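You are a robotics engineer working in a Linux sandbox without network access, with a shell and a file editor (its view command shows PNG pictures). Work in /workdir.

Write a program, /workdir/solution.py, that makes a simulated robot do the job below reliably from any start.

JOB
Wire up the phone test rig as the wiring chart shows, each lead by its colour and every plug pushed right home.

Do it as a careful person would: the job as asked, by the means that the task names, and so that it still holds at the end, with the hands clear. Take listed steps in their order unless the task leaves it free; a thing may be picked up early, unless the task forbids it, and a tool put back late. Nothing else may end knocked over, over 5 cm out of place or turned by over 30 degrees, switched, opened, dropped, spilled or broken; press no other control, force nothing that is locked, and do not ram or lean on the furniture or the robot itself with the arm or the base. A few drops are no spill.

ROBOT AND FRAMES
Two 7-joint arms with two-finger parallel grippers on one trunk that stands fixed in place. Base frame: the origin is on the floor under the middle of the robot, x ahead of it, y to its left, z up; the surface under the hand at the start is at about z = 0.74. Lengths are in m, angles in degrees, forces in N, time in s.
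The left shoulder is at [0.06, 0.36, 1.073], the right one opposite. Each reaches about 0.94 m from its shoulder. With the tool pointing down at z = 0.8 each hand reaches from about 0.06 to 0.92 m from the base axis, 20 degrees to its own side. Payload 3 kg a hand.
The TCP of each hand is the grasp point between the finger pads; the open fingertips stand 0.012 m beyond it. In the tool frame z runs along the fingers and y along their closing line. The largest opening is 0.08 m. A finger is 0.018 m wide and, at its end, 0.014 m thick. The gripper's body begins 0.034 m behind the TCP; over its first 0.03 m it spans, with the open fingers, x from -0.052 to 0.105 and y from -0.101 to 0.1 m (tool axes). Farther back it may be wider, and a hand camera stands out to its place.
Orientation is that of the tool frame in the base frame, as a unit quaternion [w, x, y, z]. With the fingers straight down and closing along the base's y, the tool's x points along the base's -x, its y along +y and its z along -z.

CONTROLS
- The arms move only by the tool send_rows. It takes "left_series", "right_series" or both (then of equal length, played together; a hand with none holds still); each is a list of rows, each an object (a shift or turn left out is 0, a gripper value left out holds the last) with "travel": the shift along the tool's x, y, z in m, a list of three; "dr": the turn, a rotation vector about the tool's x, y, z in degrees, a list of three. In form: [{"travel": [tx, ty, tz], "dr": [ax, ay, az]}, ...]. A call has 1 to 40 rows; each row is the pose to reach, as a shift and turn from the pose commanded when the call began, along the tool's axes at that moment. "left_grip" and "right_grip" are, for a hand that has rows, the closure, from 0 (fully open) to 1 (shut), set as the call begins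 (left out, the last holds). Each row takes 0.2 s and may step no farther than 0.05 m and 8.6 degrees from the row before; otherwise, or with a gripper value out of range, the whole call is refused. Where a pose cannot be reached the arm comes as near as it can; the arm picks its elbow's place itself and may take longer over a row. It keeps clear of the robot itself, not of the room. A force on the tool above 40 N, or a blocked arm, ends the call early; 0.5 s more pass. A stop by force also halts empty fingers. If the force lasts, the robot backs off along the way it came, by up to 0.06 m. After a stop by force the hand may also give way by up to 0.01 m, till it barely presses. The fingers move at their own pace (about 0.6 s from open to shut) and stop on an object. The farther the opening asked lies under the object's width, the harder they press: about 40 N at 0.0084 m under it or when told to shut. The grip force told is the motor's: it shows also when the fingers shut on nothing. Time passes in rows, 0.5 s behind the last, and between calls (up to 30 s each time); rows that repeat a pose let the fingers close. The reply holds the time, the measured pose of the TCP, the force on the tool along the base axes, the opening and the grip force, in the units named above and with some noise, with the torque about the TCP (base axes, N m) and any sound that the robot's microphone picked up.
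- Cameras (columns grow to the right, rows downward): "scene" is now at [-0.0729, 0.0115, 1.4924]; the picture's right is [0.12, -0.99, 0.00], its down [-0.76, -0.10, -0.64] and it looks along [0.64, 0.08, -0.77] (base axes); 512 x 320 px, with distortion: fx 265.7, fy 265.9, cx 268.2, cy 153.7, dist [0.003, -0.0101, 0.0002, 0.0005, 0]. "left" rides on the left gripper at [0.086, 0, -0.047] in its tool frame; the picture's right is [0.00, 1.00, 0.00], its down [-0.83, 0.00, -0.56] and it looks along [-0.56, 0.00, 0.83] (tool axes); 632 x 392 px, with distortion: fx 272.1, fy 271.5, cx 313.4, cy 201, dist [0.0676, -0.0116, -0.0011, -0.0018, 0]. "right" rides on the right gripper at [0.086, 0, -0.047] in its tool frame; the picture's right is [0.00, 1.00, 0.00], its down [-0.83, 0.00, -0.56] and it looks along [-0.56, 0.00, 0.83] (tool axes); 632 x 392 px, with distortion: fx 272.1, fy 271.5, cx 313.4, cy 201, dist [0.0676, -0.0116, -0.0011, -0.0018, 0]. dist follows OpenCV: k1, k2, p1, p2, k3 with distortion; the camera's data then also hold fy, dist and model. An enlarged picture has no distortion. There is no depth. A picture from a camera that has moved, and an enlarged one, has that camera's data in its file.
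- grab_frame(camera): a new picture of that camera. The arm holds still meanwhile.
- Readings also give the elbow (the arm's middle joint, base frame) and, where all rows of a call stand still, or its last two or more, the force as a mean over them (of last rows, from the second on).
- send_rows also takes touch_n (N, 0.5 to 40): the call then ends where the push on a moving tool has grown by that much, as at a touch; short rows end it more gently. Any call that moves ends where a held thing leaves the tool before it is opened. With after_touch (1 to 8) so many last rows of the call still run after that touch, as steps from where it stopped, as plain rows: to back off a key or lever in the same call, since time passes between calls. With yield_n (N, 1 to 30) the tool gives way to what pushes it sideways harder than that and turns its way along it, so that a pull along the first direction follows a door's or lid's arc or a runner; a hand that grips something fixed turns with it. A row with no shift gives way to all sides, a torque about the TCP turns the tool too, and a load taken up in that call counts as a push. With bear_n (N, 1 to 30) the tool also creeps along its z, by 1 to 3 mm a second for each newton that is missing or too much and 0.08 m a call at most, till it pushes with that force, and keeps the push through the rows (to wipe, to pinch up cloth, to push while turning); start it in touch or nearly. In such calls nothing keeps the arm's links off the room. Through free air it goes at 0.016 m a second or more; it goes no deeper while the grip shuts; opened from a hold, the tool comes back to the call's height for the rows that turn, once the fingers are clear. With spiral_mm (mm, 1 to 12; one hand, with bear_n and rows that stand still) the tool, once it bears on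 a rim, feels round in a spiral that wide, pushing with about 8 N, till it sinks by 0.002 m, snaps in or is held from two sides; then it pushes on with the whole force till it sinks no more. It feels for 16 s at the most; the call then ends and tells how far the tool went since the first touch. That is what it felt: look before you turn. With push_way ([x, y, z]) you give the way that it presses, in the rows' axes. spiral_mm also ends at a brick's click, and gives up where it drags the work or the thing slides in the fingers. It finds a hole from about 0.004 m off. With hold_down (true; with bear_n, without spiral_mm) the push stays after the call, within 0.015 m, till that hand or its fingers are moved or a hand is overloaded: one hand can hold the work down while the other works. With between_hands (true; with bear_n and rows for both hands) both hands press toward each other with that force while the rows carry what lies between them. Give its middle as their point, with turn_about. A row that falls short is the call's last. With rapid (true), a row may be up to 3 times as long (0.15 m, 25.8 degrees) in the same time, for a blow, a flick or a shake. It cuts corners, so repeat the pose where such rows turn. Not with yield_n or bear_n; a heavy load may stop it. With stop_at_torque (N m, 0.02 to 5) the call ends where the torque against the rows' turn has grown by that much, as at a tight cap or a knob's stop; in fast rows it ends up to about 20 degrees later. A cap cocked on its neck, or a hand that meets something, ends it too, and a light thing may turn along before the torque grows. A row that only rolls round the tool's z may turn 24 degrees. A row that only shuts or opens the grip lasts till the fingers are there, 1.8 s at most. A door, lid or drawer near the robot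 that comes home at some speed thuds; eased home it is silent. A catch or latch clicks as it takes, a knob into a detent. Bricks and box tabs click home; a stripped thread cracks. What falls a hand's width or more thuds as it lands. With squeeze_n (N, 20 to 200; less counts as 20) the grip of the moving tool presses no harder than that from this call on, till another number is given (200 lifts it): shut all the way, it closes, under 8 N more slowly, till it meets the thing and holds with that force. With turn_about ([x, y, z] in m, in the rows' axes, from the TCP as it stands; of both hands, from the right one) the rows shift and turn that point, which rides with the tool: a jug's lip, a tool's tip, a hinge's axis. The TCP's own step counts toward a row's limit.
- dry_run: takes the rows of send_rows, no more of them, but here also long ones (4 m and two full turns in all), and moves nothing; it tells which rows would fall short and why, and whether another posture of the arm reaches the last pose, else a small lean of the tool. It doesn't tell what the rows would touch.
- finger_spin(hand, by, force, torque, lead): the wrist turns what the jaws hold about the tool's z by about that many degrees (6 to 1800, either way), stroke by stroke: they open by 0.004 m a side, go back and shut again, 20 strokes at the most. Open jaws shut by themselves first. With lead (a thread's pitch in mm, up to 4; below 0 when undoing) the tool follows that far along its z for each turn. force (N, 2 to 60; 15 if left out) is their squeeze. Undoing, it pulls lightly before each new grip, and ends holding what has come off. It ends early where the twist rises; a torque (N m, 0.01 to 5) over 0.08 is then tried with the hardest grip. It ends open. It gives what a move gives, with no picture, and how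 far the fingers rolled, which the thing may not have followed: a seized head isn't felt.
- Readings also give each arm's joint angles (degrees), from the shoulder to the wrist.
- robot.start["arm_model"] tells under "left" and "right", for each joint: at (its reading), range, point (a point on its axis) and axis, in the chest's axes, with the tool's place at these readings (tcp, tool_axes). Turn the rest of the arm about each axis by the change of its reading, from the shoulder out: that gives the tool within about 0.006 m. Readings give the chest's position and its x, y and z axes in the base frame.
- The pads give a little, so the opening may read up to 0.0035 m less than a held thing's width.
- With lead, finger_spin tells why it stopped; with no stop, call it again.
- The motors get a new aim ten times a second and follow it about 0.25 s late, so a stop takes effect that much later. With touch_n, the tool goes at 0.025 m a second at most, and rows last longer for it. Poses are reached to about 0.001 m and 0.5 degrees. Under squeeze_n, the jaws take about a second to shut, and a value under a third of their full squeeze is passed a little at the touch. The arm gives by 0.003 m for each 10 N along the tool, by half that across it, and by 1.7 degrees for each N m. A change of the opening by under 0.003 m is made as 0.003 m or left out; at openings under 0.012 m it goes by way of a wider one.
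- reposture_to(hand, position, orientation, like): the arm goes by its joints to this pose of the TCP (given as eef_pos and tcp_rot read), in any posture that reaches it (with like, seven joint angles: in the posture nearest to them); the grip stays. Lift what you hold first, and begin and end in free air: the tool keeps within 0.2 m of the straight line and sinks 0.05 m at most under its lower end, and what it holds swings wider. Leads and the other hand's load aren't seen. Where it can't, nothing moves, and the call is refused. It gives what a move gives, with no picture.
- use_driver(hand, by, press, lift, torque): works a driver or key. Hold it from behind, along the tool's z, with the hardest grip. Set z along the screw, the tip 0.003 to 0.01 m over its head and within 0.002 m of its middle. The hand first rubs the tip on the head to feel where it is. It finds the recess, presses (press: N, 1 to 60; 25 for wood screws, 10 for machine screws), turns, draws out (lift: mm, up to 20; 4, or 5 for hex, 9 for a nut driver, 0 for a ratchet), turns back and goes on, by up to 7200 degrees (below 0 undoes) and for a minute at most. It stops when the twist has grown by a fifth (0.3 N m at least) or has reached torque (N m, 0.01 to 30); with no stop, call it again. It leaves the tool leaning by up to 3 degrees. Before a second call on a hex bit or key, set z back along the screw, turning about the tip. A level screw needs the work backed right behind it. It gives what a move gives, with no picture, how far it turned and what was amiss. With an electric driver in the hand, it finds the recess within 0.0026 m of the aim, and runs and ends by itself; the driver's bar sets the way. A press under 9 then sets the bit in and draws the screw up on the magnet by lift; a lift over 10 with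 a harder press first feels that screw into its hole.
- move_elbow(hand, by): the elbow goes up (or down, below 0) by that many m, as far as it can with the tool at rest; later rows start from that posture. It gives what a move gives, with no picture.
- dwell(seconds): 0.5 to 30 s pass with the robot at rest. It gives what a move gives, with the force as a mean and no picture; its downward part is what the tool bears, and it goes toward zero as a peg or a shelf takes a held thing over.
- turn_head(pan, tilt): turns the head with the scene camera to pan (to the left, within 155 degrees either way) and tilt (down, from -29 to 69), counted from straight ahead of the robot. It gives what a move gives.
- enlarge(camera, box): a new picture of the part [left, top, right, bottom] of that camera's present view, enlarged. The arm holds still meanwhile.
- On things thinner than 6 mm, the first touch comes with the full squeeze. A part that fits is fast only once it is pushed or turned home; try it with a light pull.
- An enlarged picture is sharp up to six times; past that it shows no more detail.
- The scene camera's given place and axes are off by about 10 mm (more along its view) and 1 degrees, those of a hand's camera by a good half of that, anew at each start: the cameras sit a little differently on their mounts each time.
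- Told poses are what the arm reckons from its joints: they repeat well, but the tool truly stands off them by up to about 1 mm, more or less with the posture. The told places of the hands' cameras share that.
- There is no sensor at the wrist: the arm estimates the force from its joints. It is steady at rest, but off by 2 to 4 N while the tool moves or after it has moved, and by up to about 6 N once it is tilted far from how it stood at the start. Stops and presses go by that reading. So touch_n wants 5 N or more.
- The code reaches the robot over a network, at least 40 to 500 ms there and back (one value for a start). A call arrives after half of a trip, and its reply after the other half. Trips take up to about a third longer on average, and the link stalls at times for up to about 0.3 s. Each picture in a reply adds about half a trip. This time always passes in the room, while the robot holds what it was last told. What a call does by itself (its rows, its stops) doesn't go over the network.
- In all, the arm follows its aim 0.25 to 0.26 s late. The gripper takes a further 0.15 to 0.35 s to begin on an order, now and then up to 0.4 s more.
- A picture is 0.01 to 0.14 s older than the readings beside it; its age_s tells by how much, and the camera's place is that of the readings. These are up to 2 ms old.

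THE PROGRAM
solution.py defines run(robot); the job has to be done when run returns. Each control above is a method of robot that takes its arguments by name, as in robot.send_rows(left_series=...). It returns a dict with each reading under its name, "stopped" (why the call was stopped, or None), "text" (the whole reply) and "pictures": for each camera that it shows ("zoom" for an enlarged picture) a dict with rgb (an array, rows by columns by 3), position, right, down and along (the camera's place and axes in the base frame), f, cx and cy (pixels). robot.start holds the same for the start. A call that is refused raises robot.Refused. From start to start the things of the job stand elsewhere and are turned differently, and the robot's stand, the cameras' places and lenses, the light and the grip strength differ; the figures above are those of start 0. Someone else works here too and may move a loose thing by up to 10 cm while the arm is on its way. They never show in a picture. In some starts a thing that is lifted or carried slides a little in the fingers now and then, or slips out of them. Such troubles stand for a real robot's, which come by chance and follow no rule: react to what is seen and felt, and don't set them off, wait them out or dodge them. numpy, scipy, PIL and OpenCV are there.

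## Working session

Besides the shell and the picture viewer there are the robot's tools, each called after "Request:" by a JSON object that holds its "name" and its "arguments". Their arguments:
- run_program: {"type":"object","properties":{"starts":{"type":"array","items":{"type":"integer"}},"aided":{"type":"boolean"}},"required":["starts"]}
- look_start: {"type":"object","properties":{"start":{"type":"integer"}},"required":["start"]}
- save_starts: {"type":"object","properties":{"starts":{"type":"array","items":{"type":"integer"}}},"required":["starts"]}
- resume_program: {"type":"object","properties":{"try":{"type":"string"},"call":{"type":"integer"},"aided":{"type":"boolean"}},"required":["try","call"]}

Start 0 reads:
time: 0.0
left_eef_pos: [0.5151, 0.2061, 1.0513]
left_tcp_rot: [-0.001, 0.002, 1.0, 0.0]
left_contact_force: [0.0, 0.0, 0.0]
left_torque: [0.0, 0.0, 0.0]
left_finger_gap: 0.08
left_finger_force: 0.0
left_joint angles: [13.2, -10.1, 5.3, 133.1, 1.1, 57.1, 17.6]
left_elbow: [0.0829, 0.347, 1.3989]
right_eef_pos: [0.5244, -0.2502, 1.0604]
right_tcp_rot: [0.001, -0.002, 1.0, -0.001]
right_contact_force: [0.0, 0.0, 0.0]
right_torque: [0.0, 0.0, 0.0]
right_finger_gap: 0.08
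right_finger_force: 0.1
right_joint angles: [6.5, -11.4, 6.6, 133.0, 1.4, 58.2, 12.0]
right_elbow: [0.0769, -0.349, 1.3992]
chest position: [-0.0002, -0.0002, 1.0729]
chest axes: [[1.0, -0.0002, 0.0], [0.0002, 1.0, 0.0], [0.0, 0.0, 1.0]]
head pan, tilt: [7.2, 50.0]
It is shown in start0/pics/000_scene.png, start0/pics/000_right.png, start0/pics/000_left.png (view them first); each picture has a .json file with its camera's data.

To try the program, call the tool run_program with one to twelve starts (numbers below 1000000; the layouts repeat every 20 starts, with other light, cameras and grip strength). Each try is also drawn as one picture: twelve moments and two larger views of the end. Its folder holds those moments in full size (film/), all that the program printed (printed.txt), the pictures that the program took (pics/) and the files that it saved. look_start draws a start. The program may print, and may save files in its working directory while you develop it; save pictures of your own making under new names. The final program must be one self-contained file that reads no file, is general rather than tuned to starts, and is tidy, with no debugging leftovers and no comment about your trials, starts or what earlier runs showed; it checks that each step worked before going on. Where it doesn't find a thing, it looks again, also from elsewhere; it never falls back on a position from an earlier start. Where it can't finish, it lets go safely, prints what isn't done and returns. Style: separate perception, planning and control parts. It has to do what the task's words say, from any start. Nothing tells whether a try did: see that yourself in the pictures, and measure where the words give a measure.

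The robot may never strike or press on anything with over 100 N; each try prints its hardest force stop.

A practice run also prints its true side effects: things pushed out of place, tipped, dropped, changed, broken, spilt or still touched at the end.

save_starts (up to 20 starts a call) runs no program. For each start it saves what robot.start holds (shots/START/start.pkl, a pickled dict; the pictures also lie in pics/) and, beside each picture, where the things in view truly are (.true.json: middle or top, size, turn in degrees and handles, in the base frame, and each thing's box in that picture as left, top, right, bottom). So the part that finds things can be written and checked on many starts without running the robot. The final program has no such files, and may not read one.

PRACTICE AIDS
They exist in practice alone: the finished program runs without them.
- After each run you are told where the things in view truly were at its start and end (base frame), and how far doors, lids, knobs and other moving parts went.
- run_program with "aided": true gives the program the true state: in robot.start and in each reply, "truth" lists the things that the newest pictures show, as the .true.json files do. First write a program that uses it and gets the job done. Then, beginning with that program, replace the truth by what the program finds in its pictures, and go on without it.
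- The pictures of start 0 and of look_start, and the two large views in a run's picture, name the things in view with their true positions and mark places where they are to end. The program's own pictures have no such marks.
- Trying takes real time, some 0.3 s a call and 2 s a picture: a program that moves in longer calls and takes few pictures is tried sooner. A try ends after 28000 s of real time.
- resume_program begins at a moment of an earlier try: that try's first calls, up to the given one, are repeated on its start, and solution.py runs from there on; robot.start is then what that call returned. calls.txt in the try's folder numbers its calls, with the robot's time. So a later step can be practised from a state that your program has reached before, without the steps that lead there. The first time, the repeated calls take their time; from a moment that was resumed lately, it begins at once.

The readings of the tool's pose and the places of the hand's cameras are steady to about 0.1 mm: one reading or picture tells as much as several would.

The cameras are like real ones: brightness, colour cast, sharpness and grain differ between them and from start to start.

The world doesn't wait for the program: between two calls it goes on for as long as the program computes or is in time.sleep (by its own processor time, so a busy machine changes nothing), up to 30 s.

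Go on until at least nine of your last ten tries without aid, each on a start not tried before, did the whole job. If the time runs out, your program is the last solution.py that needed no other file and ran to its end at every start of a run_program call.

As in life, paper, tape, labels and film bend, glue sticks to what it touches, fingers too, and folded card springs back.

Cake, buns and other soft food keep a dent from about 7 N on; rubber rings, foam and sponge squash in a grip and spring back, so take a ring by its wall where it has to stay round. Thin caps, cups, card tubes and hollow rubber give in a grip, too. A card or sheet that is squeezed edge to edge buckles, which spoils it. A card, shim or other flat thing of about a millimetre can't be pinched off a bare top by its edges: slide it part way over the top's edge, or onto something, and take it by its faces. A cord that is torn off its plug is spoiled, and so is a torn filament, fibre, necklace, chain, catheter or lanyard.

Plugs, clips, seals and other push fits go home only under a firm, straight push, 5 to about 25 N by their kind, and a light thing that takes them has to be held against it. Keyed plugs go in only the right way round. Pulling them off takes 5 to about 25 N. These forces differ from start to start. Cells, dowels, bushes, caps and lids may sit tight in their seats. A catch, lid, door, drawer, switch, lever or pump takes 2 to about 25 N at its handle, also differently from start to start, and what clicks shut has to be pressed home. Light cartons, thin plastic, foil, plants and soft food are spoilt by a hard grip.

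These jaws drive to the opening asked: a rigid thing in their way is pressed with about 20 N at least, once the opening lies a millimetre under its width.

```bash
cd /workdir; ls -laR . | head -50; cat start0/pics/*.json; nproc; free -g; python3 -c "import cv2, numpy, scipy; print(cv2.__version__, numpy.__version__, scipy.__version__)"
```

```text
.:
total 16
drwxr-xr-x  4 agent agent 4096 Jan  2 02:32 .
drwxr-xr-x 22 root  root  4096 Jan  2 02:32 ..
drwxr-xr-x  2 agent agent 4096 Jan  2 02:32 pics
drwxr-xr-x  3 agent agent 4096 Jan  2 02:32 start0

./pics:
total 8
drwxr-xr-x 2 agent agent 4096 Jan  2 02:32 .
drwxr-xr-x 4 agent agent 4096 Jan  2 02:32 ..

./start0:
total 12
drwxr-xr-x 3 agent agent 4096 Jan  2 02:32 .
drwxr-xr-x 4 agent agent 4096 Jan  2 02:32 ..
drwxr-xr-x 2 agent agent 4096 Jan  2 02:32 pics

./start0/pics:
total 924
drwxr-xr-x 2 agent agent   4096 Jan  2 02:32 .
drwxr-xr-x 3 agent agent   4096 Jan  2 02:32 ..
-rw-r--r-- 1 agent agent    274 Jan  1  1970 000_left.json
-rw-r--r-- 1 agent agent 313534 Jan  1  1970 000_left.png
-rw-r--r-- 1 agent agent    275 Jan  1  1970 000_right.json
-rw-r--r-- 1 agent agent 346353 Jan  1  1970 000_right.png
-rw-r--r-- 1 agent agent    275 Jan  1  1970 000_scene.json
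-rw-r--r-- 1 agent agent 260634 Jan  1  1970 000_scene.png
{"position": [0.429, 0.2046, 1.0994], "right": [0.0036, 1.0, 0.0013], "down": [0.8276, -0.0037, 0.5613], "along": [0.5613, -0.001, -0.8276], "f": 272.1, "cx": 313.4, "cy": 201.0, "fy": 271.5, "dist": [0.0676, -0.0116, -0.0011, -0.0018, 0], "model": "radial", "age_s": 0.112}{"position": [0.4388, -0.251, 1.1066], "right": [-0.0031, 1.0, -0.0006], "down": [0.825, 0.0029, 0.5651], "along": [0.5651, 0.0013, -0.8251], "f": 272.1, "cx": 313.4, "cy": 201.0, "fy": 271.5, "dist": [0.0676, -0.0116, -0.0011, -0.0018, 0], "model": "radial", "age_s": 0.102}{"position": [-0.0729, 0.0115, 1.4924], "right": [0.125, -0.9922, 0.0], "down": [-0.7603, -0.0958, -0.6424], "along": [0.6374, 0.0803, -0.7664], "f": 265.7, "cx": 268.2, "cy": 153.7, "fy": 265.9, "dist": [0.003, -0.0101, 0.0002, 0.0005, 0], "model": "radial", "age_s": 0.098}2
               total        used        free      shared  buff/cache   available
Mem:               3           0           3           0           0           3
Swap:              0           0           0
4.12.0 2.3.5 1.16.1
```

View /workdir/start0/pics/000_scene.png

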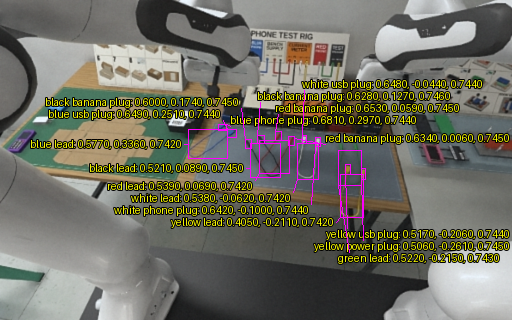

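View /workdir/start0/pics/000_right.png

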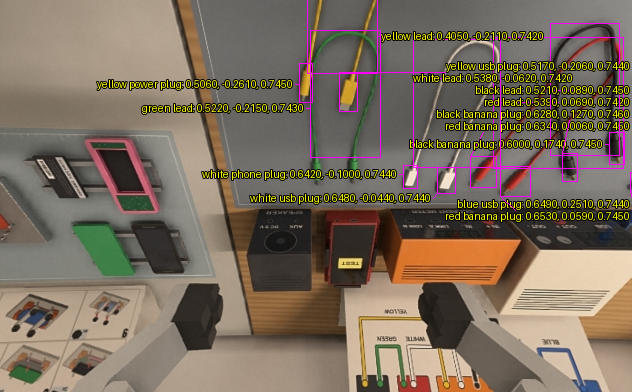

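View /workdir/start0/pics/000_left.png

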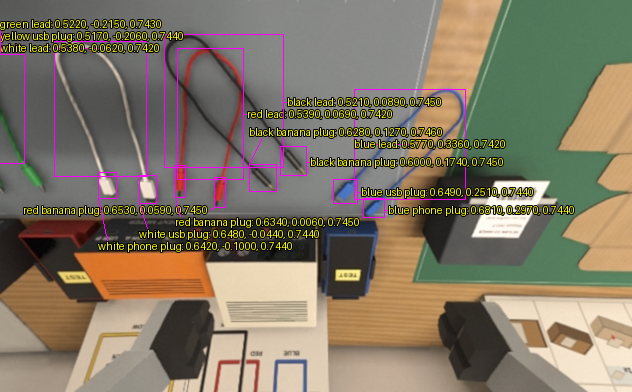

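Request:
{"name": "save_starts", "arguments": {"starts": [0,1,2,3,4,5,6,7,8,9,10,11,12,13,14,15,16,17,18,19]}}

```text
shots/0: start.pkl, pics/000_scene.true.json, pics/000_right.true.json, pics/000_left.true.json
shots/1: start.pkl, pics/000_scene.true.json, pics/000_right.true.json, pics/000_left.true.json
shots/2: start.pkl, pics/000_scene.true.json, pics/000_right.true.json, pics/000_left.true.json
shots/3: start.pkl, pics/000_scene.true.json, pics/000_right.true.json, pics/000_left.true.json
shots/4: start.pkl, pics/000_scene.true.json, pics/000_right.true.json, pics/000_left.true.json
shots/5: start.pkl, pics/000_scene.true.json, pics/000_right.true.json, pics/000_left.true.json
shots/6: start.pkl, pics/000_scene.true.json, pics/000_right.true.json, pics/000_left.true.json
shots/7: start.pkl, pics/000_scene.true.json, pics/000_right.true.json, pics/000_left.true.json
shots/8: start.pkl, pics/000_scene.true.json, pics/000_right.true.json, pics/000_left.true.json
shots/9: start.pkl, pics/000_scene.true.json, pics/000_right.true.json, pics/000_left.true.json
shots/10: start.pkl, pics/000_scene.true.json, pics/000_right.true.json, pics/000_left.true.json
shots/11: start.pkl, pics/000_scene.true.json, pics/000_right.true.json, pics/000_left.true.json
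shots/12: start.pkl, pics/000_scene.true.json, pics/000_right.true.json, pics/000_left.true.json
shots/13: start.pkl, pics/000_scene.true.json, pics/000_right.true.json, pics/000_left.true.json
shots/14: start.pkl, pics/000_scene.true.json, pics/000_right.true.json, pics/000_left.true.json
shots/15: start.pkl, pics/000_scene.true.json, pics/000_right.true.json, pics/000_left.true.json
shots/16: start.pkl, pics/000_scene.true.json, pics/000_right.true.json, pics/000_left.true.json
shots/17: start.pkl, pics/000_scene.true.json, pics/000_right.true.json, pics/000_left.true.json
shots/18: start.pkl, pics/000_scene.true.json, pics/000_right.true.json, pics/000_left.true.json
shots/19: start.pkl, pics/000_scene.true.json, pics/000_right.true.json, pics/000_left.true.json
```

```bash
cd /workdir; ls shots/0 shots/0/pics; cat shots/0/pics/000_scene.true.json; echo; python3 -c "
import pickle
d=pickle.load(open('shots/0/start.pkl','rb'))
for k,v in d.items():
    if k=='pictures':
        for c,p in v.items(): print(c,{kk:(vv if kk!='rgb' else vv.shape) for kk,vv in p.items()})
    else: print(k,repr(v))
"
```

```text
shots/0:
pics
start.pkl

shots/0/pics:
000_left.json
000_left.png
000_left.true.json
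000_right.json
000_right.png
000_right.true.json
000_scene.json
000_scene.png
000_scene.true.json
{"time_s": 0.0, "things": [{"name": "blue lead", "centre": [0.577, 0.336, 0.742], "corners": [[0.666, 0.308, 0.744], [0.535, 0.392, 0.742], [0.507, 0.361, 0.742], [0.632, 0.263, 0.744]], "top_z": 0.744, "box": [188, 129, 227, 158]}, {"name": "blue phone plug", "centre": [0.681, 0.297, 0.744], "size": [0.013, 0.008, 0.042], "yaw": -125.0, "tilt": 90, "foot_top_z": [0.74, 0.748], "box": [218, 124, 226, 130]}, {"name": "blue usb plug", "centre": [0.649, 0.251, 0.744], "size": [0.016, 0.009, 0.046], "yaw": -125.0, "tilt": 90, "foot_top_z": [0.74, 0.749], "box": [227, 129, 236, 137]}, {"name": "red lead", "centre": [0.539, 0.069, 0.742], "corners": [[0.629, 0.067, 0.745], [0.487, 0.109, 0.742], [0.468, 0.072, 0.742], [0.611, 0.013, 0.745]], "top_z": 0.745, "box": [259, 140, 289, 173]}, {"name": "red banana plug", "centre": [0.653, 0.059, 0.745], "size": [0.011, 0.011, 0.054], "yaw": -110.0, "tilt": 90, "foot_top_z": [0.74, 0.751], "box": [275, 131, 281, 140]}, {"name": "red banana plug", "centre": [0.634, 0.006, 0.745], "size": [0.011, 0.011, 0.054], "yaw": -108.0, "tilt": 90, "foot_top_z": [0.74, 0.751], "box": [288, 136, 294, 145]}, {"name": "black lead", "centre": [0.521, 0.089, 0.745], "corners": [[0.608, 0.112, 0.746], [0.58, 0.159, 0.745], [0.454, 0.071, 0.745], [0.474, 0.036, 0.744]], "top_z": 0.746, "box": [250, 143, 280, 177]}, {"name": "black banana plug", "centre": [0.6, 0.174, 0.745], "size": [0.011, 0.011, 0.054], "yaw": -54.0, "tilt": 90, "foot_top_z": [0.74, 0.751], "box": [245, 139, 251, 148]}, {"name": "black banana plug", "centre": [0.628, 0.127, 0.746], "size": [0.011, 0.011, 0.054], "yaw": -54.0, "tilt": 89, "foot_top_z": [0.739, 0.752], "box": [257, 135, 264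, 143]}, {"name": "white lead", "centre": [0.538, -0.062, 0.742], "corners": [[0.627, -0.042, 0.744], [0.474, -0.036, 0.742], [0.47, -0.078, 0.742], [0.624, -0.098, 0.744]], "top_z": 0.744, "box": [297, 143, 318, 179]}, {"name": "white usb plug", "centre": [0.648, -0.044, 0.744], "size": [0.016, 0.009, 0.046], "yaw": -96.0, "tilt": 90, "foot_top_z": [0.74, 0.749], "box": [302, 135, 306, 143]}, {"name": "white phone plug", "centre": [0.642, -0.1, 0.744], "size": [0.013, 0.008, 0.042], "yaw": -96.0, "tilt": 90, "foot_top_z": [0.74, 0.748], "box": [315, 137, 320, 146]}, {"name": "yellow lead", "centre": [0.405, -0.211, 0.742], "corners": [[0.496, -0.202, 0.744], [0.34, -0.178, 0.74], [0.335, -0.219, 0.74], [0.485, -0.257, 0.745]], "top_z": 0.745, "box": [340, 174, 363, 217]}, {"name": "yellow usb plug", "centre": [0.517, -0.206, 0.744], "size": [0.016, 0.009, 0.046], "yaw": -102.0, "tilt": 90, "foot_top_z": [0.74, 0.749], "box": [345, 164, 350, 174]}, {"name": "yellow power plug", "centre": [0.506, -0.261, 0.745], "size": [0.011, 0.011, 0.046], "yaw": -102.0, "tilt": 90, "foot_top_z": [0.74, 0.751], "box": [361, 168, 365, 179]}, {"name": "green lead", "centre": [0.522, -0.215, 0.743], "corners": [[0.606, -0.191, 0.745], [0.467, -0.18, 0.745], [0.462, -0.237, 0.743], [0.609, -0.247, 0.745]], "top_z": 0.746, "box": [338, 150, 361, 185]}]}
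stopped None
text 'time: 0.0\nleft_eef_pos: [0.5151, 0.2061, 1.0513]\nleft_tcp_rot: [-0.001, 0.002, 1.0, 0.0]\nleft_contact_force: [0.0, 0.0, 0.0]\nleft_torque: [0.0, 0.0, 0.0]\nleft_finger_gap: 0.08\nleft_finger_force: 0.0\nleft_joint angles: [13.2, -10.1, 5.3, 133.1, 1.1, 57.1, 17.6]\nleft_elbow: [0.0829, 0.347, 1.3989]\nright_eef_pos: [0.5244, -0.2502, 1.0604]\nright_tcp_rot: [0.001, -0.002, 1.0, -0.001]\nright_contact_force: [0.0, 0.0, 0.0]\nright_torque: [0.0, 0.0, 0.0]\nright_finger_gap: 0.08\nright_finger_force: 0.1\nright_joint angles: [6.5, -11.4, 6.6, 133.0, 1.4, 58.2, 12.0]\nright_elbow: [0.0769, -0.349, 1.3992]\nchest position: [-0.0002, -0.0002, 1.0729]\nchest axes: [[1.0, -0.0002, 0.0], [0.0002, 1.0, 0.0], [0.0, 0.0, 1.0]]\nhead pan, tilt: [7.2, 50.0]'
time 0.0
left_eef_pos [0.5151, 0.2061, 1.0513]
left_tcp_rot [-0.001, 0.002, 1.0, 0.0]
left_contact_force [0.0, 0.0, 0.0]
left_torque [0.0, 0.0, 0.0]
left_finger_gap 0.08
left_finger_force 0.0
left_joint angles [13.2, -10.1, 5.3, 133.1, 1.1, 57.1, 17.6]
left_elbow [0.0829, 0.347, 1.3989]
right_eef_pos [0.5244, -0.2502, 1.0604]
right_tcp_rot [0.001, -0.002, 1.0, -0.001]
right_contact_force [0.0, 0.0, 0.0]
right_torque [0.0, 0.0, 0.0]
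right_finger_gap 0.08
right_finger_force 0.1
right_joint angles [6.5, -11.4, 6.6, 133.0, 1.4, 58.2, 12.0]
right_elbow [0.0769, -0.349, 1.3992]
chest position [-0.0002, -0.0002, 1.0729]
chest axes [[1.0, -0.0002, 0.0], [0.0002, 1.0, 0.0], [0.0, 0.0, 1.0]]
head pan, tilt [7.2, 50.0]
scene {'position': array([-0.0729,  0.0115,  1.4924]), 'right': array([ 0.125 , -0.9922,  0.    ]), 'down': array([-0.7603, -0.0958, -0.6424]), 'along': array([ 0.6374,  0.0803, -0.7664]), 'f': 265.7, 'cx': 268.2, 'cy': 153.7, 'fy': 265.9, 'dist': array([ 0.003 , -0.0101,  0.0002,  0.0005,  0.    ]), 'model': 'radial', 'age_s': 0.098, 'rgb': (320, 512, 3)}
right {'position': array([ 0.4388, -0.251 ,  1.1066]), 'right': array([-3.1e-03,  1.0e+00, -6.0e-04]), 'down': array([0.825 , 0.0029, 0.5651]), 'along': array([ 0.5651,  0.0013, -0.8251]), 'f': 272.1, 'cx': 313.4, 'cy': 201.0, 'fy': 271.5, 'dist': array([ 0.0676, -0.0116, -0.0011, -0.0018,  0.    ]), 'model': 'radial', 'age_s': 0.102, 'rgb': (392, 632, 3)}
left {'position': array([0.429 , 0.2046, 1.0994]), 'right': array([0.0036, 1.    , 0.0013]), 'down': array([ 0.8276, -0.0037,  0.5613]), 'along': array([ 0.5613, -0.001 , -0.8276]), 'f': 272.1, 'cx': 313.4, 'cy': 201.0, 'fy': 271.5, 'dist': array([ 0.0676, -0.0116, -0.0011, -0.0018,  0.    ]), 'model': 'radial', 'age_s': 0.112, 'rgb': (392, 632, 3)}
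arm_model {'left': {'at': [13.22, -10.12, 5.3, 133.08, 1.12, 57.11, 17.64], 'range': [[-164.0, 164.0], [-99.0, 99.0], [-164.0, 164.0], [6.0, 174.0], [-164.0, 164.0], [-33.0, 179.0], [-209.0, 119.0]], 'point': [[0.06, 0.36, 0.0], [0.06, 0.36, 0.0], [0.0059, 0.3727, 0.3111], [0.0829, 0.3468, 0.3255], [0.4318, 0.2329, 0.1856], [0.4318, 0.2329, 0.1856], [0.5153, 0.206, 0.0784]], 'axis': [[0.0, 0.0, -1.0], [0.2287, 0.9735, 0.0], [0.1711, -0.0402, -0.9844], [0.3163, 0.9485, 0.0162], [-0.7984, 0.2569, 0.5446], [0.3062, 0.952, -0.0002], [0.0019, -0.0005, 1.0]], 'slides': [False, False, False, False, False, False, False], 'tcp': [0.5151, 0.206, -0.0216], 'tool_axes': [[-1.0, 0.0032, 0.0019], [0.0032, 1.0, 0.0005], [-0.0019, 0.0005, -1.0]]}, 'right': {'at': [6.49, -11.39, 6.62, 133.04, 1.41, 58.16, 12.04], 'range': [[-164.0, 164.0], [-99.0, 99.0], [-164.0, 164.0], [6.0, 174.0], [-164.0, 164.0], [-33.0, 179.0], [-209.0, 119.0]], 'point': [[0.06, -0.36, 0.0], [0.06, -0.36, 0.0], [-0.002, -0.3671, 0.3098], [0.0768, -0.3485, 0.326], [0.438, -0.2683, 0.1942], [0.438, -0.2683, 0.1942], [0.5242, -0.2498, 0.0874]], 'axis': [[0.0, 0.0, 1.0], [-0.1131, 0.9936, 0.0], [-0.1962, -0.0223, 0.9803], [-0.2246, 0.9742, -0.0227], [0.8315, 0.1794, -0.5258], [-0.212, 0.9773, -0.0019], [0.0024, -0.0014, -1.0]], 'slides': [False, False, False, False, False, False, False], 'tcp': [0.5245, -0.25, -0.0126], 'tool_axes': [[-1.0, -0.0036, -0.0024], [-0.0036, 1.0, -0.0014], [0.0024, -0.0014, -1.0]]}}
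```

View /workdir/shots/0/pics/000_scene.png

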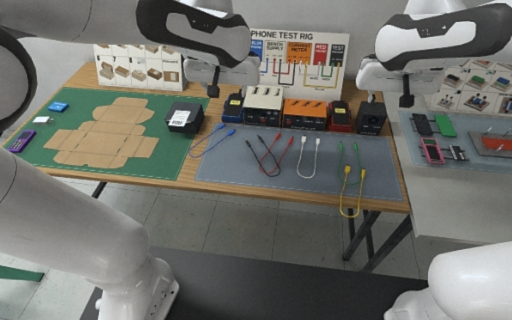

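```bash
cd /workdir; mkdir -p tmp; cat > mont.py <<'E'
import sys,cv2,numpy as np
def mont(files,out,cols,scale=1,crop=None,labels=None):
    ims=[]
    for i,f in enumerate(files):
        im=cv2.imread(f) if isinstance(f,str) else f
        if crop: im=im[crop[1]:crop[3],crop[0]:crop[2]]
        im=cv2.resize(im,None,fx=scale,fy=scale,interpolation=cv2.INTER_CUBIC if scale>1 else cv2.INTER_AREA)
        cv2.putText(im,str(labels[i] if labels else i),(4,16),0,0.55,(0,255,255),2)
        ims.append(im)
    h=max(i.shape[0] for i in ims);w=max(i.shape[1] for i in ims)
    ims=[np.pad(i,((0,h-i.shape[0]),(0,w-i.shape[1]),(0,0))) for i in ims]
    while len(ims)%cols: ims.append(np.zeros_like(ims[0]))
    cv2.imwrite(out,np.vstack([np.hstack(ims[r:r+cols]) for r in range(0,len(ims),cols)]))
E
python3 -c "
from mont import *
mont([f'shots/{i}/pics/000_scene.png' for i in range(12)],'tmp/a.png',3,1.6,crop=(100,0,460,240))
mont([f'shots/{i}/pics/000_scene.png' for i in range(12,20)],'tmp/b.png',3,1.6,crop=(100,0,460,240),labels=range(12,20))
"
```

```text
(no output)
```

View /workdir/tmp/a.png

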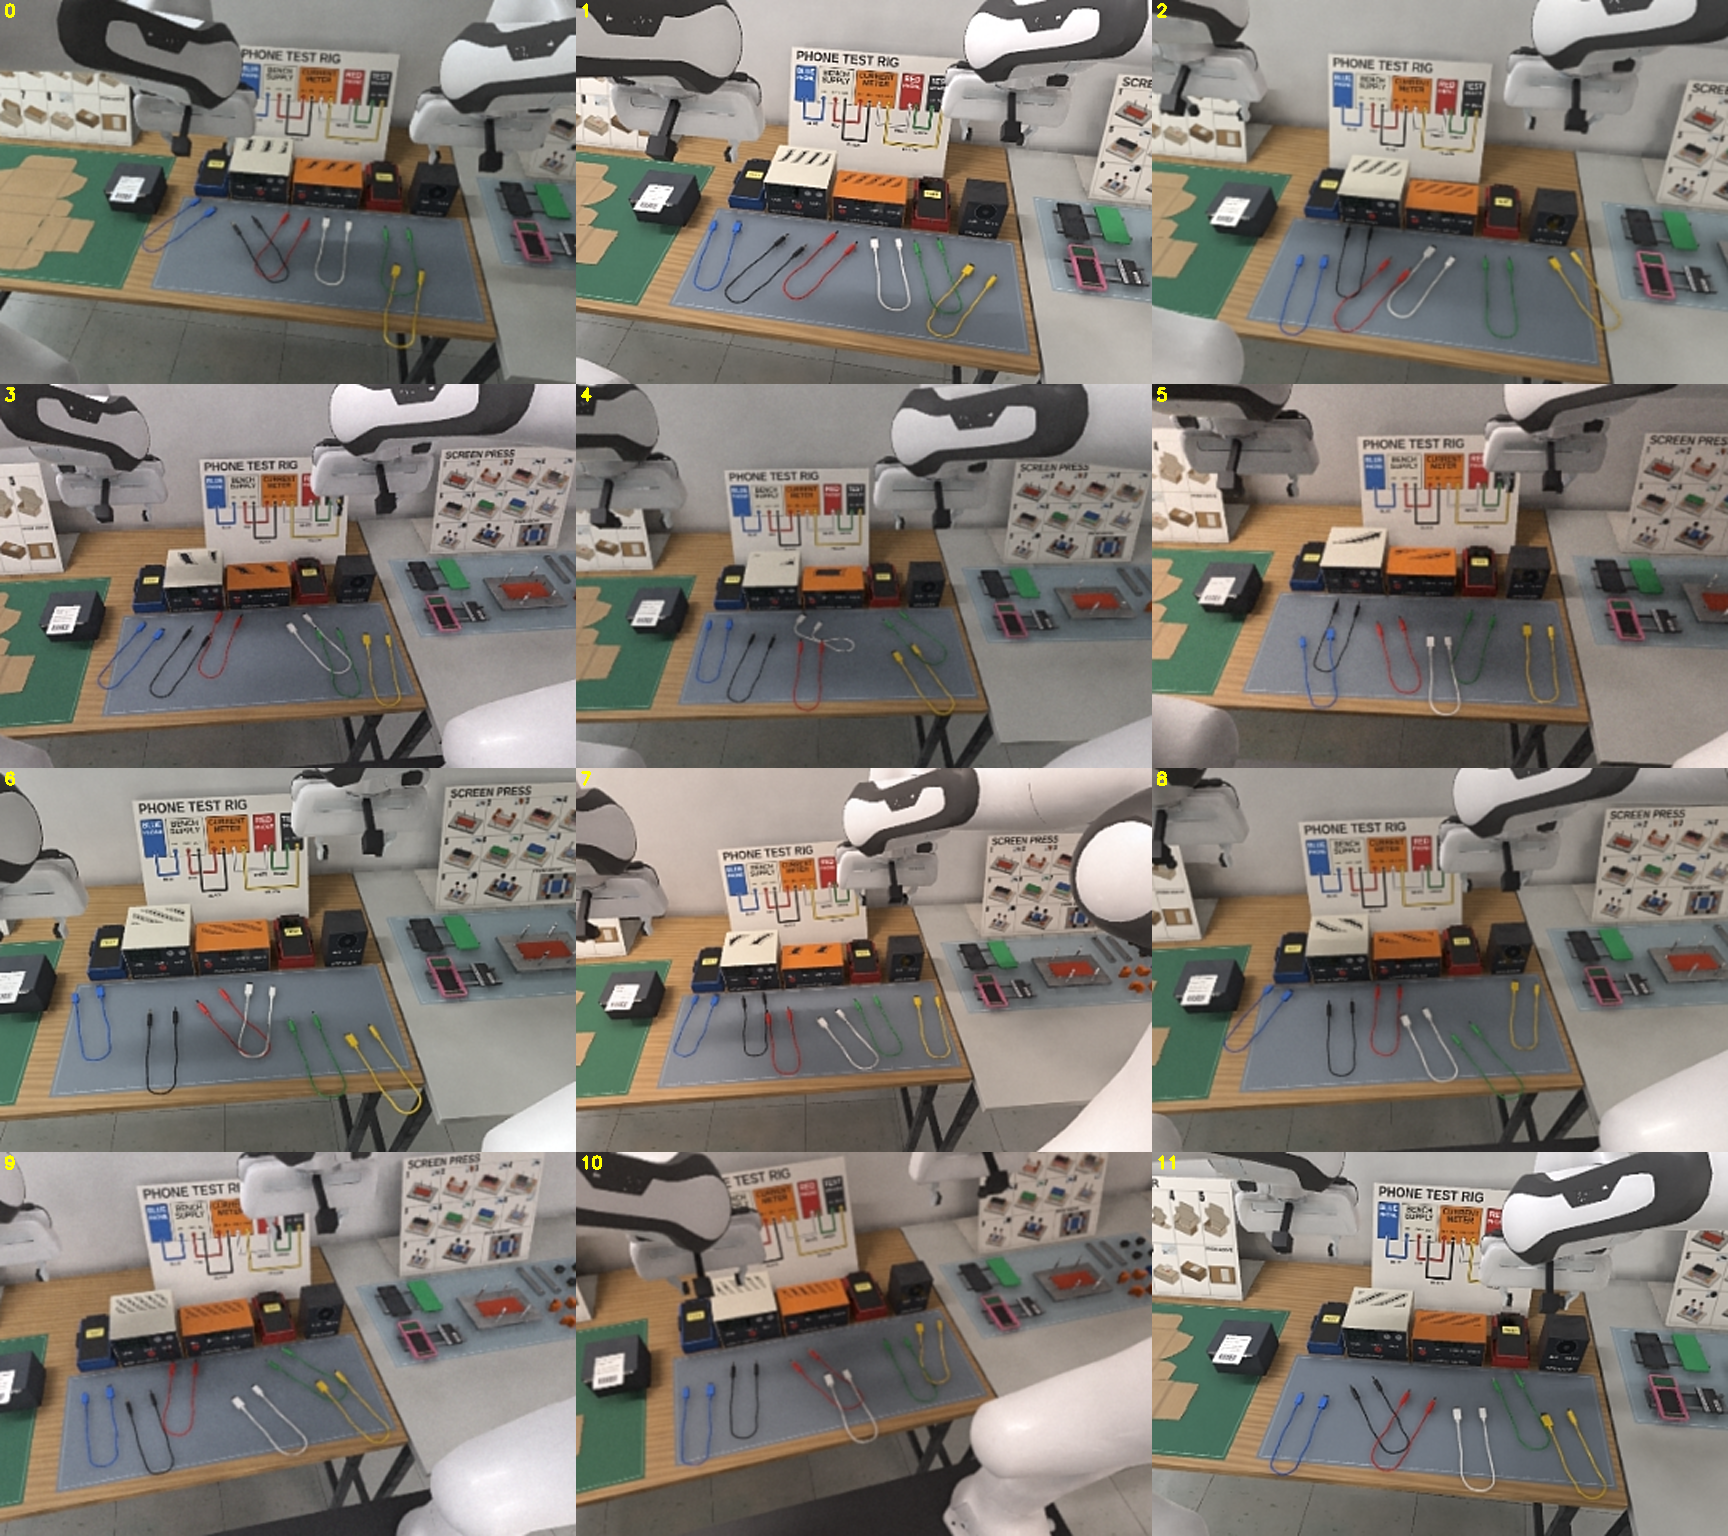

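View /workdir/tmp/b.png

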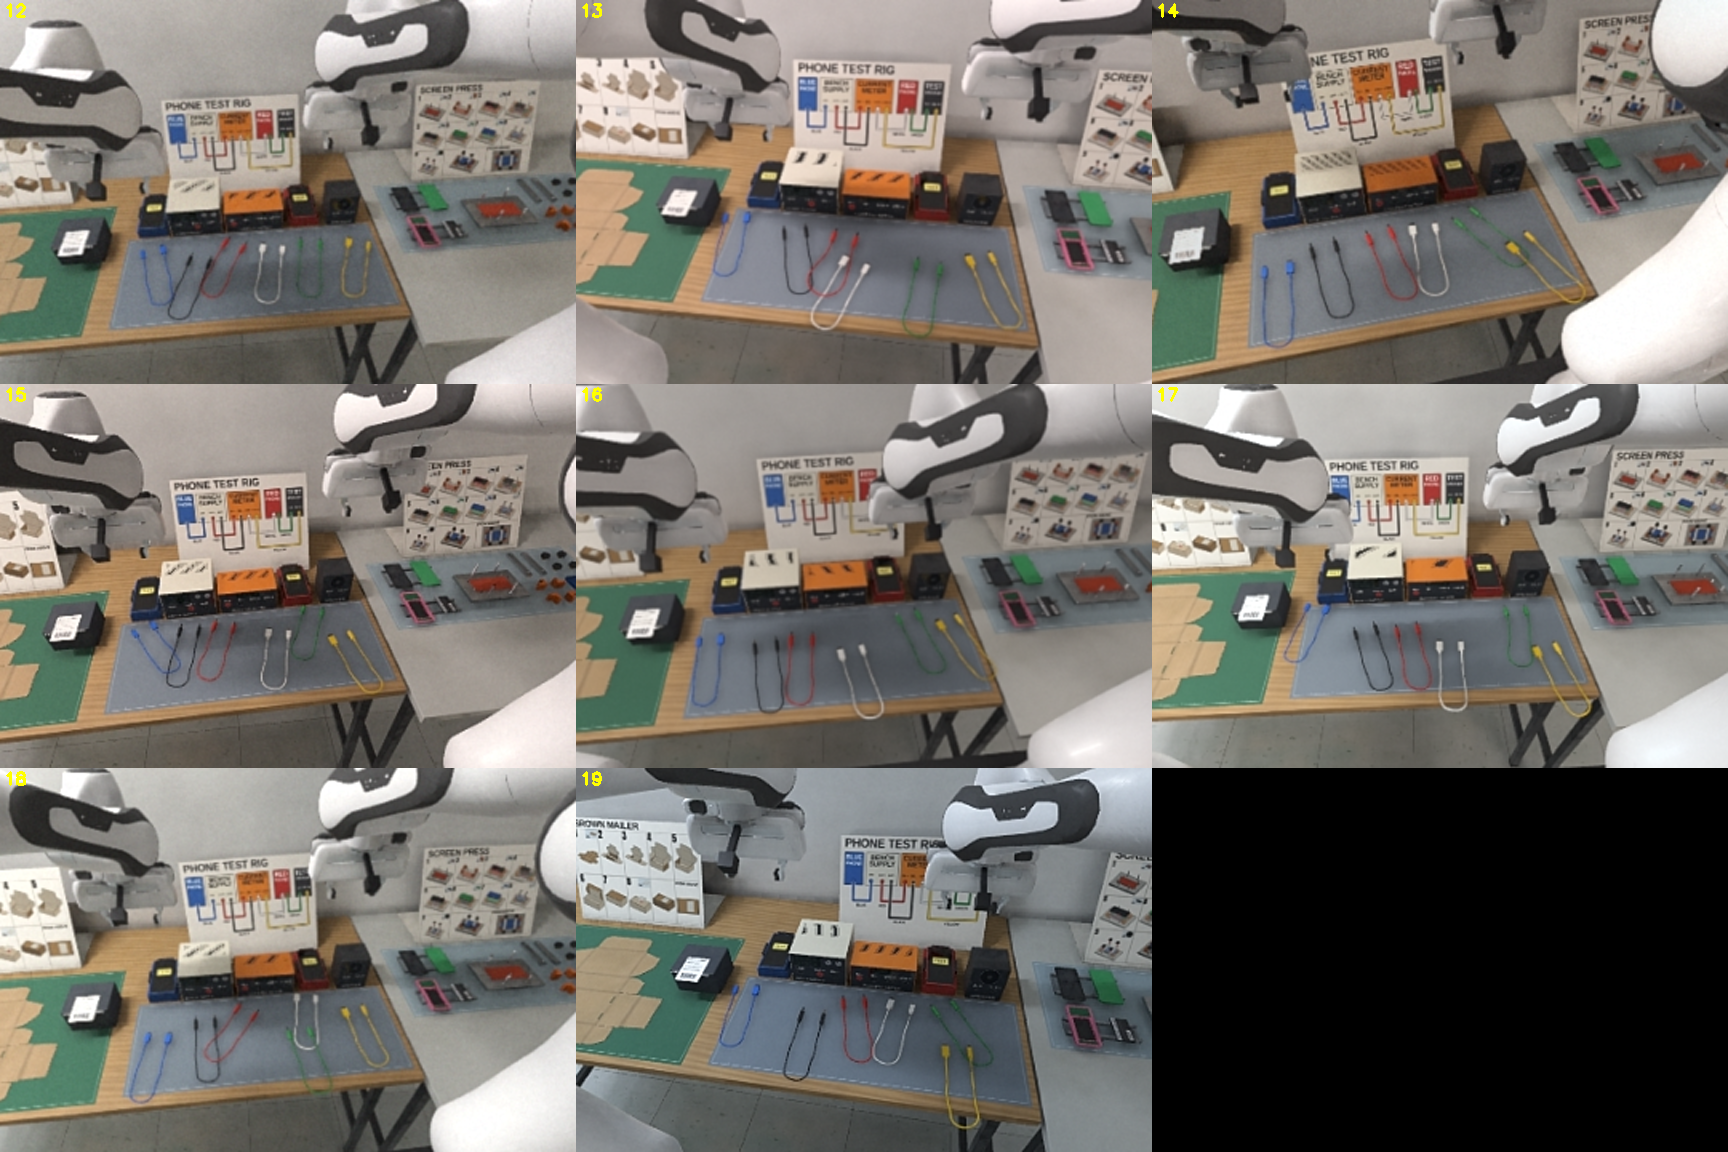

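```bash
cd /workdir; python3 -c "
import json,pickle
for i in range(20):
    d=pickle.load(open(f'shots/{i}/start.pkl','rb'))
    print(i,d['left_eef_pos'],d['right_eef_pos'],d['chest position'],d['head pan, tilt'], d['pictures']['left']['f'], d['pictures']['left']['rgb'].shape, d['pictures']['scene']['rgb'].shape)
    names={}
    for c in ['scene','left','right']:
        for t in json.load(open(f'shots/{i}/pics/000_{c}.true.json'))['things']:
            names[(t['name'],tuple(t['centre']))]=t
    print('   ','; '.join(f\"{n[0].replace(' plug','')} {n[1][0]:.2f} {n[1][1]:.2f} {n[1][2]:.3f} {t.get('yaw','')}\" for n,t in names.items() if 'lead' not in n[0]))
"
```

```text
0 [0.5151, 0.2061, 1.0513] [0.5244, -0.2502, 1.0604] [-0.0002, -0.0002, 1.0729] [7.2, 50.0] 272.1 (392, 632, 3) (320, 512, 3)
    blue phone 0.68 0.30 0.744 -125.0; blue usb 0.65 0.25 0.744 -125.0; red banana 0.65 0.06 0.745 -110.0; red banana 0.63 0.01 0.745 -108.0; black banana 0.60 0.17 0.745 -54.0; black banana 0.63 0.13 0.746 -54.0; white usb 0.65 -0.04 0.744 -96.0; white phone 0.64 -0.10 0.744 -96.0; yellow usb 0.52 -0.21 0.744 -102.0; yellow power 0.51 -0.26 0.745 -102.0
1 [0.4439, 0.2992, 1.1062] [0.6409, -0.1548, 1.0564] [-0.0001, -0.0001, 1.073] [8.8, 46.6] 272.1 (392, 632, 3) (320, 512, 3)
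    blue phone 0.64 0.42 0.744 -85.0; blue usb 0.64 0.36 0.744 -85.0; red banana 0.64 0.14 0.745 -118.0; red banana 0.62 0.09 0.745 -118.0; black banana 0.62 0.25 0.745 -119.0; black banana 0.59 0.20 0.745 -119.0; white usb 0.64 0.04 0.744 -79.0; white phone 0.65 -0.02 0.744 -79.0; yellow usb 0.59 -0.17 0.745 -120.0; yellow power 0.57 -0.22 0.745 -121.0
2 [0.5172, 0.46, 1.0939] [0.5716, -0.1355, 1.0901] [0.0002, -0.0001, 1.0731] [8.6, 50.1] 272.1 (392, 632, 3) (320, 512, 3)
    blue phone 0.47 0.37 0.744 -86.0; blue usb 0.47 0.32 0.744 -86.0; red banana 0.49 0.17 0.745 -117.0; red banana 0.46 0.12 0.745 -118.0; black banana 0.57 0.28 0.745 -86.0; black banana 0.58 0.23 0.745 -87.0; white usb 0.54 0.08 0.744 -115.0; white phone 0.51 0.03 0.744 -115.0; yellow usb 0.55 -0.21 0.744 -63.0; yellow power 0.57 -0.26 0.745 -63.0
3 [0.6045, 0.2433, 1.0515] [0.498, -0.2277, 1.1178] [-0.0, 0.0001, 1.0731] [-3.4, 51.2] 272.1 (392, 632, 3) (320, 512, 3)
    blue phone 0.56 0.28 0.744 -119.0; blue usb 0.53 0.23 0.744 -119.0; red banana 0.58 0.07 0.745 -112.0; red banana 0.56 0.02 0.745 -112.0; black banana 0.53 0.16 0.745 -118.0; black banana 0.50 0.11 0.745 -118.0; white usb 0.52 -0.12 0.744 -64.0; white phone 0.56 -0.17 0.744 -60.0; yellow usb 0.47 -0.31 0.744 -97.0; yellow power 0.46 -0.36 0.745 -97.0
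4 [0.5302, 0.3663, 1.1252] [0.531, -0.1717, 1.1137] [0.0001, -0.0001, 1.0731] [-1.5, 50.2] 272.1 (392, 632, 3) (320, 512, 3)
    blue phone 0.60 0.36 0.744 -89.0; blue usb 0.60 0.30 0.744 -89.0; red banana 0.52 0.10 0.745 -92.0; red banana 0.52 0.04 0.745 -92.0; black banana 0.55 0.23 0.745 -104.0; black banana 0.54 0.18 0.745 -104.0; white usb 0.61 0.10 0.744 -119.0; white phone 0.59 0.06 0.744 -119.0; yellow usb 0.48 -0.15 0.744 -67.0; yellow power 0.50 -0.20 0.745 -67.0
5 [0.4896, 0.3127, 1.1185] [0.582, -0.1571, 1.0755] [0.0001, 0.0001, 1.073] [3.9, 51.3] 272.1 (392, 632, 3) (320, 512, 3)
    blue phone 0.44 0.33 0.744 -70.0; blue usb 0.47 0.27 0.744 -80.0; red banana 0.49 0.16 0.745 -71.0; red banana 0.51 0.10 0.745 -71.0; black banana 0.56 0.28 0.745 -95.0; black banana 0.55 0.22 0.745 -95.0; white usb 0.46 0.03 0.744 -86.0; white phone 0.46 -0.01 0.745 -82.0; yellow usb 0.50 -0.20 0.744 -94.0; yellow power 0.50 -0.25 0.745 -94.0
6 [0.4373, 0.3024, 1.0795] [0.5592, -0.1974, 1.1109] [0.0001, -0.0, 1.073] [-4.8, 51.0] 272.1 (392, 632, 3) (320, 512, 3)
    blue phone 0.60 0.38 0.744 -75.0; blue usb 0.62 0.32 0.744 -75.0; red banana 0.55 0.09 0.745 -58.0; red banana 0.59 0.04 0.745 -61.0; black banana 0.53 0.20 0.745 -88.0; black banana 0.53 0.15 0.745 -88.0; white usb 0.60 -0.02 0.745 -98.0; white phone 0.58 -0.07 0.744 -100.0; yellow usb 0.43 -0.23 0.744 -72.0; yellow power 0.45 -0.28 0.745 -72.0
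7 [0.5324, 0.3532, 1.0869] [0.6352, -0.1543, 1.0612] [0.0, 0.0, 1.0729] [-5.1, 48.8] 272.1 (392, 632, 3) (320, 512, 3)
    blue phone 0.68 0.34 0.744 -99.0; blue usb 0.67 0.29 0.744 -99.0; red banana 0.60 0.14 0.745 -81.0; red banana 0.60 0.08 0.745 -81.0; black banana 0.66 0.21 0.745 -79.0; black banana 0.67 0.15 0.745 -79.0; white usb 0.57 -0.01 0.744 -62.0; white phone 0.59 -0.06 0.744 -62.0; yellow usb 0.62 -0.27 0.744 -94.0; yellow power 0.62 -0.33 0.745 -94.0
8 [0.5461, 0.3159, 1.1283] [0.5269, -0.1972, 1.0724] [0.0001, -0.0002, 1.0731] [-4.2, 53.1] 272.1 (392, 632, 3) (320, 512, 3)
    blue phone 0.59 0.32 0.744 -117.0; blue usb 0.56 0.27 0.744 -117.0; red banana 0.56 0.04 0.745 -95.0; red banana 0.56 -0.01 0.745 -95.0; black banana 0.52 0.16 0.745 -86.0; black banana 0.52 0.10 0.745 -86.0; white usb 0.47 -0.03 0.744 -72.0; white phone 0.48 -0.08 0.744 -72.0; yellow usb 0.56 -0.31 0.744 -105.0; yellow power 0.54 -0.36 0.745 -105.0
9 [0.5834, 0.3068, 1.0419] [0.492, -0.1945, 1.1282] [-0.0001, 0.0001, 1.0731] [-12.2, 54.8] 272.1 (392, 632, 3) (320, 512, 3)
    blue phone 0.53 0.29 0.744 -84.0; blue usb 0.53 0.23 0.744 -84.0; red banana 0.57 0.09 0.745 -100.0; red banana 0.56 0.03 0.745 -100.0; black banana 0.48 0.19 0.745 -78.0; black banana 0.49 0.14 0.745 -79.0; white usb 0.44 -0.06 0.744 -63.0; white phone 0.47 -0.10 0.744 -63.0; yellow usb 0.45 -0.26 0.745 -69.0; yellow power 0.47 -0.31 0.745 -69.0
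10 [0.4809, 0.0637, 1.0433] [0.5142, -0.3978, 1.1205] [-0.0, -0.0, 1.0729] [-15.9, 56.1] 272.1 (392, 632, 3) (320, 512, 3)
    blue phone 0.49 0.20 0.744 -96.0; blue usb 0.48 0.15 0.744 -96.0; red banana 0.50 -0.06 0.745 -66.0; red banana 0.53 -0.11 0.745 -61.0; black banana 0.53 0.09 0.745 -98.0; black banana 0.52 0.04 0.745 -98.0; white usb 0.44 -0.13 0.745 -86.0; white phone 0.44 -0.17 0.745 -82.0; yellow usb 0.55 -0.40 0.744 -105.0; yellow power 0.54 -0.46 0.745 -108.0
11 [0.606, 0.2741, 1.0693] [0.5447, -0.1341, 1.0295] [0.0, -0.0001, 1.073] [5.5, 50.4] 272.1 (392, 632, 3) (320, 512, 3)
    blue phone 0.51 0.34 0.744 -95.0; blue usb 0.51 0.28 0.744 -95.0; red banana 0.54 0.10 0.746 -108.0; red banana 0.52 0.04 0.745 -109.0; black banana 0.54 0.21 0.745 -58.0; black banana 0.57 0.17 0.745 -57.0; white usb 0.50 -0.02 0.744 -82.0; white phone 0.51 -0.07 0.744 -82.0; yellow usb 0.50 -0.21 0.744 -74.0; yellow power 0.52 -0.27 0.745 -74.0
12 [0.5039, 0.2258, 1.0779] [0.5723, -0.2406, 1.1095] [-0.0001, -0.0, 1.0729] [-6.0, 47.9] 272.1 (392, 632, 3) (320, 512, 3)
    blue phone 0.64 0.28 0.744 -77.0; blue usb 0.65 0.23 0.744 -77.0; red banana 0.66 0.05 0.745 -119.0; red banana 0.64 0.00 0.745 -119.0; black banana 0.61 0.15 0.745 -106.0; black banana 0.59 0.10 0.745 -106.0; white usb 0.63 -0.06 0.744 -101.0; white phone 0.62 -0.11 0.744 -101.0; yellow usb 0.62 -0.30 0.744 -110.0; yellow power 0.61 -0.36 0.745 -110.0
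13 [0.5862, 0.2885, 1.0286] [0.5726, -0.2213, 1.1161] [0.0, -0.0001, 1.073] [5.9, 49.7] 272.1 (392, 632, 3) (320, 512, 3)
    blue phone 0.61 0.40 0.744 -84.0; blue usb 0.62 0.35 0.744 -84.0; red banana 0.58 0.11 0.745 -99.0; red banana 0.57 0.05 0.745 -99.0; black banana 0.57 0.24 0.745 -76.0; black banana 0.59 0.18 0.745 -76.0; white usb 0.50 0.07 0.744 -110.0; white phone 0.48 0.02 0.744 -110.0; yellow usb 0.53 -0.23 0.744 -76.0; yellow power 0.55 -0.28 0.745 -76.0
14 [0.6491, 0.114, 1.0641] [0.6164, -0.302, 1.1189] [-0.0001, 0.0001, 1.0729] [-11.9, 52.6] 272.1 (392, 632, 3) (320, 512, 3)
    blue phone 0.48 0.20 0.744 -89.0; blue usb 0.48 0.15 0.744 -89.0; red banana 0.53 -0.04 0.745 -80.0; red banana 0.54 -0.09 0.745 -80.0; black banana 0.52 0.10 0.745 -82.0; black banana 0.52 0.04 0.745 -82.0; white usb 0.53 -0.14 0.744 -94.0; white phone 0.52 -0.20 0.744 -94.0; yellow usb 0.43 -0.36 0.745 -68.0; yellow power 0.45 -0.41 0.745 -68.0
15 [0.5714, 0.2208, 1.0674] [0.5963, -0.3004, 1.1106] [0.0, -0.0001, 1.073] [-7.3, 47.0] 272.1 (392, 632, 3) (320, 512, 3)
    blue phone 0.66 0.29 0.744 -60.0; blue usb 0.68 0.24 0.744 -64.0; red banana 0.66 0.07 0.745 -107.0; red banana 0.64 0.01 0.745 -107.0; black banana 0.65 0.16 0.746 -98.0; black banana 0.64 0.11 0.745 -100.0; white usb 0.60 -0.08 0.744 -103.0; white phone 0.59 -0.14 0.744 -103.0; yellow usb 0.55 -0.26 0.744 -79.0; yellow power 0.56 -0.31 0.745 -79.0
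16 [0.4737, 0.2577, 1.0603] [0.5387, -0.2072, 1.0339] [-0.0001, 0.0, 1.0732] [-5.3, 52.7] 272.1 (392, 632, 3) (320, 512, 3)
    blue phone 0.52 0.33 0.744 -87.0; blue usb 0.52 0.27 0.744 -87.0; red banana 0.50 0.09 0.745 -94.0; red banana 0.50 0.03 0.745 -94.0; black banana 0.48 0.18 0.745 -84.0; black banana 0.49 0.13 0.745 -84.0; white usb 0.44 -0.04 0.744 -81.0; white phone 0.45 -0.09 0.744 -81.0; yellow usb 0.51 -0.31 0.744 -74.0; yellow power 0.52 -0.36 0.745 -74.0
17 [0.491, 0.191, 1.0521] [0.5986, -0.2719, 1.0434] [0.0001, 0.0001, 1.0728] [-4.3, 50.4] 272.1 (392, 632, 3) (320, 512, 3)
    blue phone 0.65 0.28 0.744 -103.0; blue usb 0.63 0.23 0.744 -103.0; red banana 0.54 0.03 0.745 -82.0; red banana 0.55 -0.03 0.745 -82.0; black banana 0.54 0.14 0.745 -74.0; black banana 0.55 0.09 0.745 -74.0; white usb 0.49 -0.08 0.744 -93.0; white phone 0.48 -0.14 0.744 -93.0; yellow usb 0.45 -0.33 0.744 -80.0; green audio 0.60 -0.28 0.745 -90.0
18 [0.625, 0.2059, 1.0444] [0.6061, -0.2774, 1.092] [-0.0001, 0.0001, 1.0729] [-6.6, 49.9] 272.1 (392, 632, 3) (320, 512, 3)
    blue phone 0.52 0.24 0.744 -98.0; blue usb 0.52 0.19 0.744 -98.0; red banana 0.61 -0.00 0.745 -120.0; red banana 0.57 -0.05 0.745 -123.0; black banana 0.56 0.12 0.745 -88.0; black banana 0.56 0.06 0.746 -89.0; white usb 0.63 -0.18 0.744 -100.0; white phone 0.62 -0.23 0.744 -100.0; yellow usb 0.55 -0.31 0.744 -86.0; yellow power 0.56 -0.36 0.745 -86.0
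19 [0.5896, 0.3058, 1.1268] [0.6727, -0.1085, 1.0398] [0.0001, -0.0001, 1.073] [10.0, 49.4] 272.1 (392, 632, 3) (320, 512, 3)
    blue phone 0.64 0.45 0.744 -84.0; blue usb 0.65 0.39 0.744 -84.0; red banana 0.64 0.15 0.745 -78.0; red banana 0.65 0.10 0.745 -78.0; black banana 0.58 0.25 0.745 -91.0; black banana 0.58 0.20 0.745 -91.0; white usb 0.65 0.03 0.744 -99.0; white phone 0.64 -0.02 0.744 -99.0; yellow usb 0.52 -0.10 0.744 -87.0; yellow power 0.52 -0.16 0.746 -87.0
```

```bash
cd /workdir; cat > solution.py <<'E'
import numpy as np, pickle
from scipy.spatial.transform import Rotation as Rot
def q2R(q): return Rot.from_quat([q[1],q[2],q[3],q[0]]).as_matrix()
def R2q(R):
    q=Rot.from_matrix(R).as_quat(); return [float(q[3]),float(q[0]),float(q[1]),float(q[2])]
def run(robot):
    s=robot.start
    print(s.get('truth'))
    r=robot.turn_head(pan=0,tilt=35)
    print(r['text']); print(r['pictures'].keys())
    r=robot.send_rows(left_series=[{'travel':[0,0.04*i,0]} for i in range(1,6)], right_series=[{'travel':[0,-0.04*i,0]} for i in range(1,6)])
    print(r['text']); print(r['pictures'].keys())
    r=robot.grab_frame(camera='scene')
    print(r['text']); print(r['pictures'].keys())
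    r=robot.enlarge(camera='scene',box=[200,40,340,160])
    print(r['text']); print({k:(v if k!='rgb' else v.shape) for k,v in r['pictures']['zoom'].items()})
    r=robot.enlarge(camera='scene',box=[190,150,290,220])
    r=robot.enlarge(camera='scene',box=[280,150,380,220])
    print(r.get('truth'))
E
```

```text
(no output)
```

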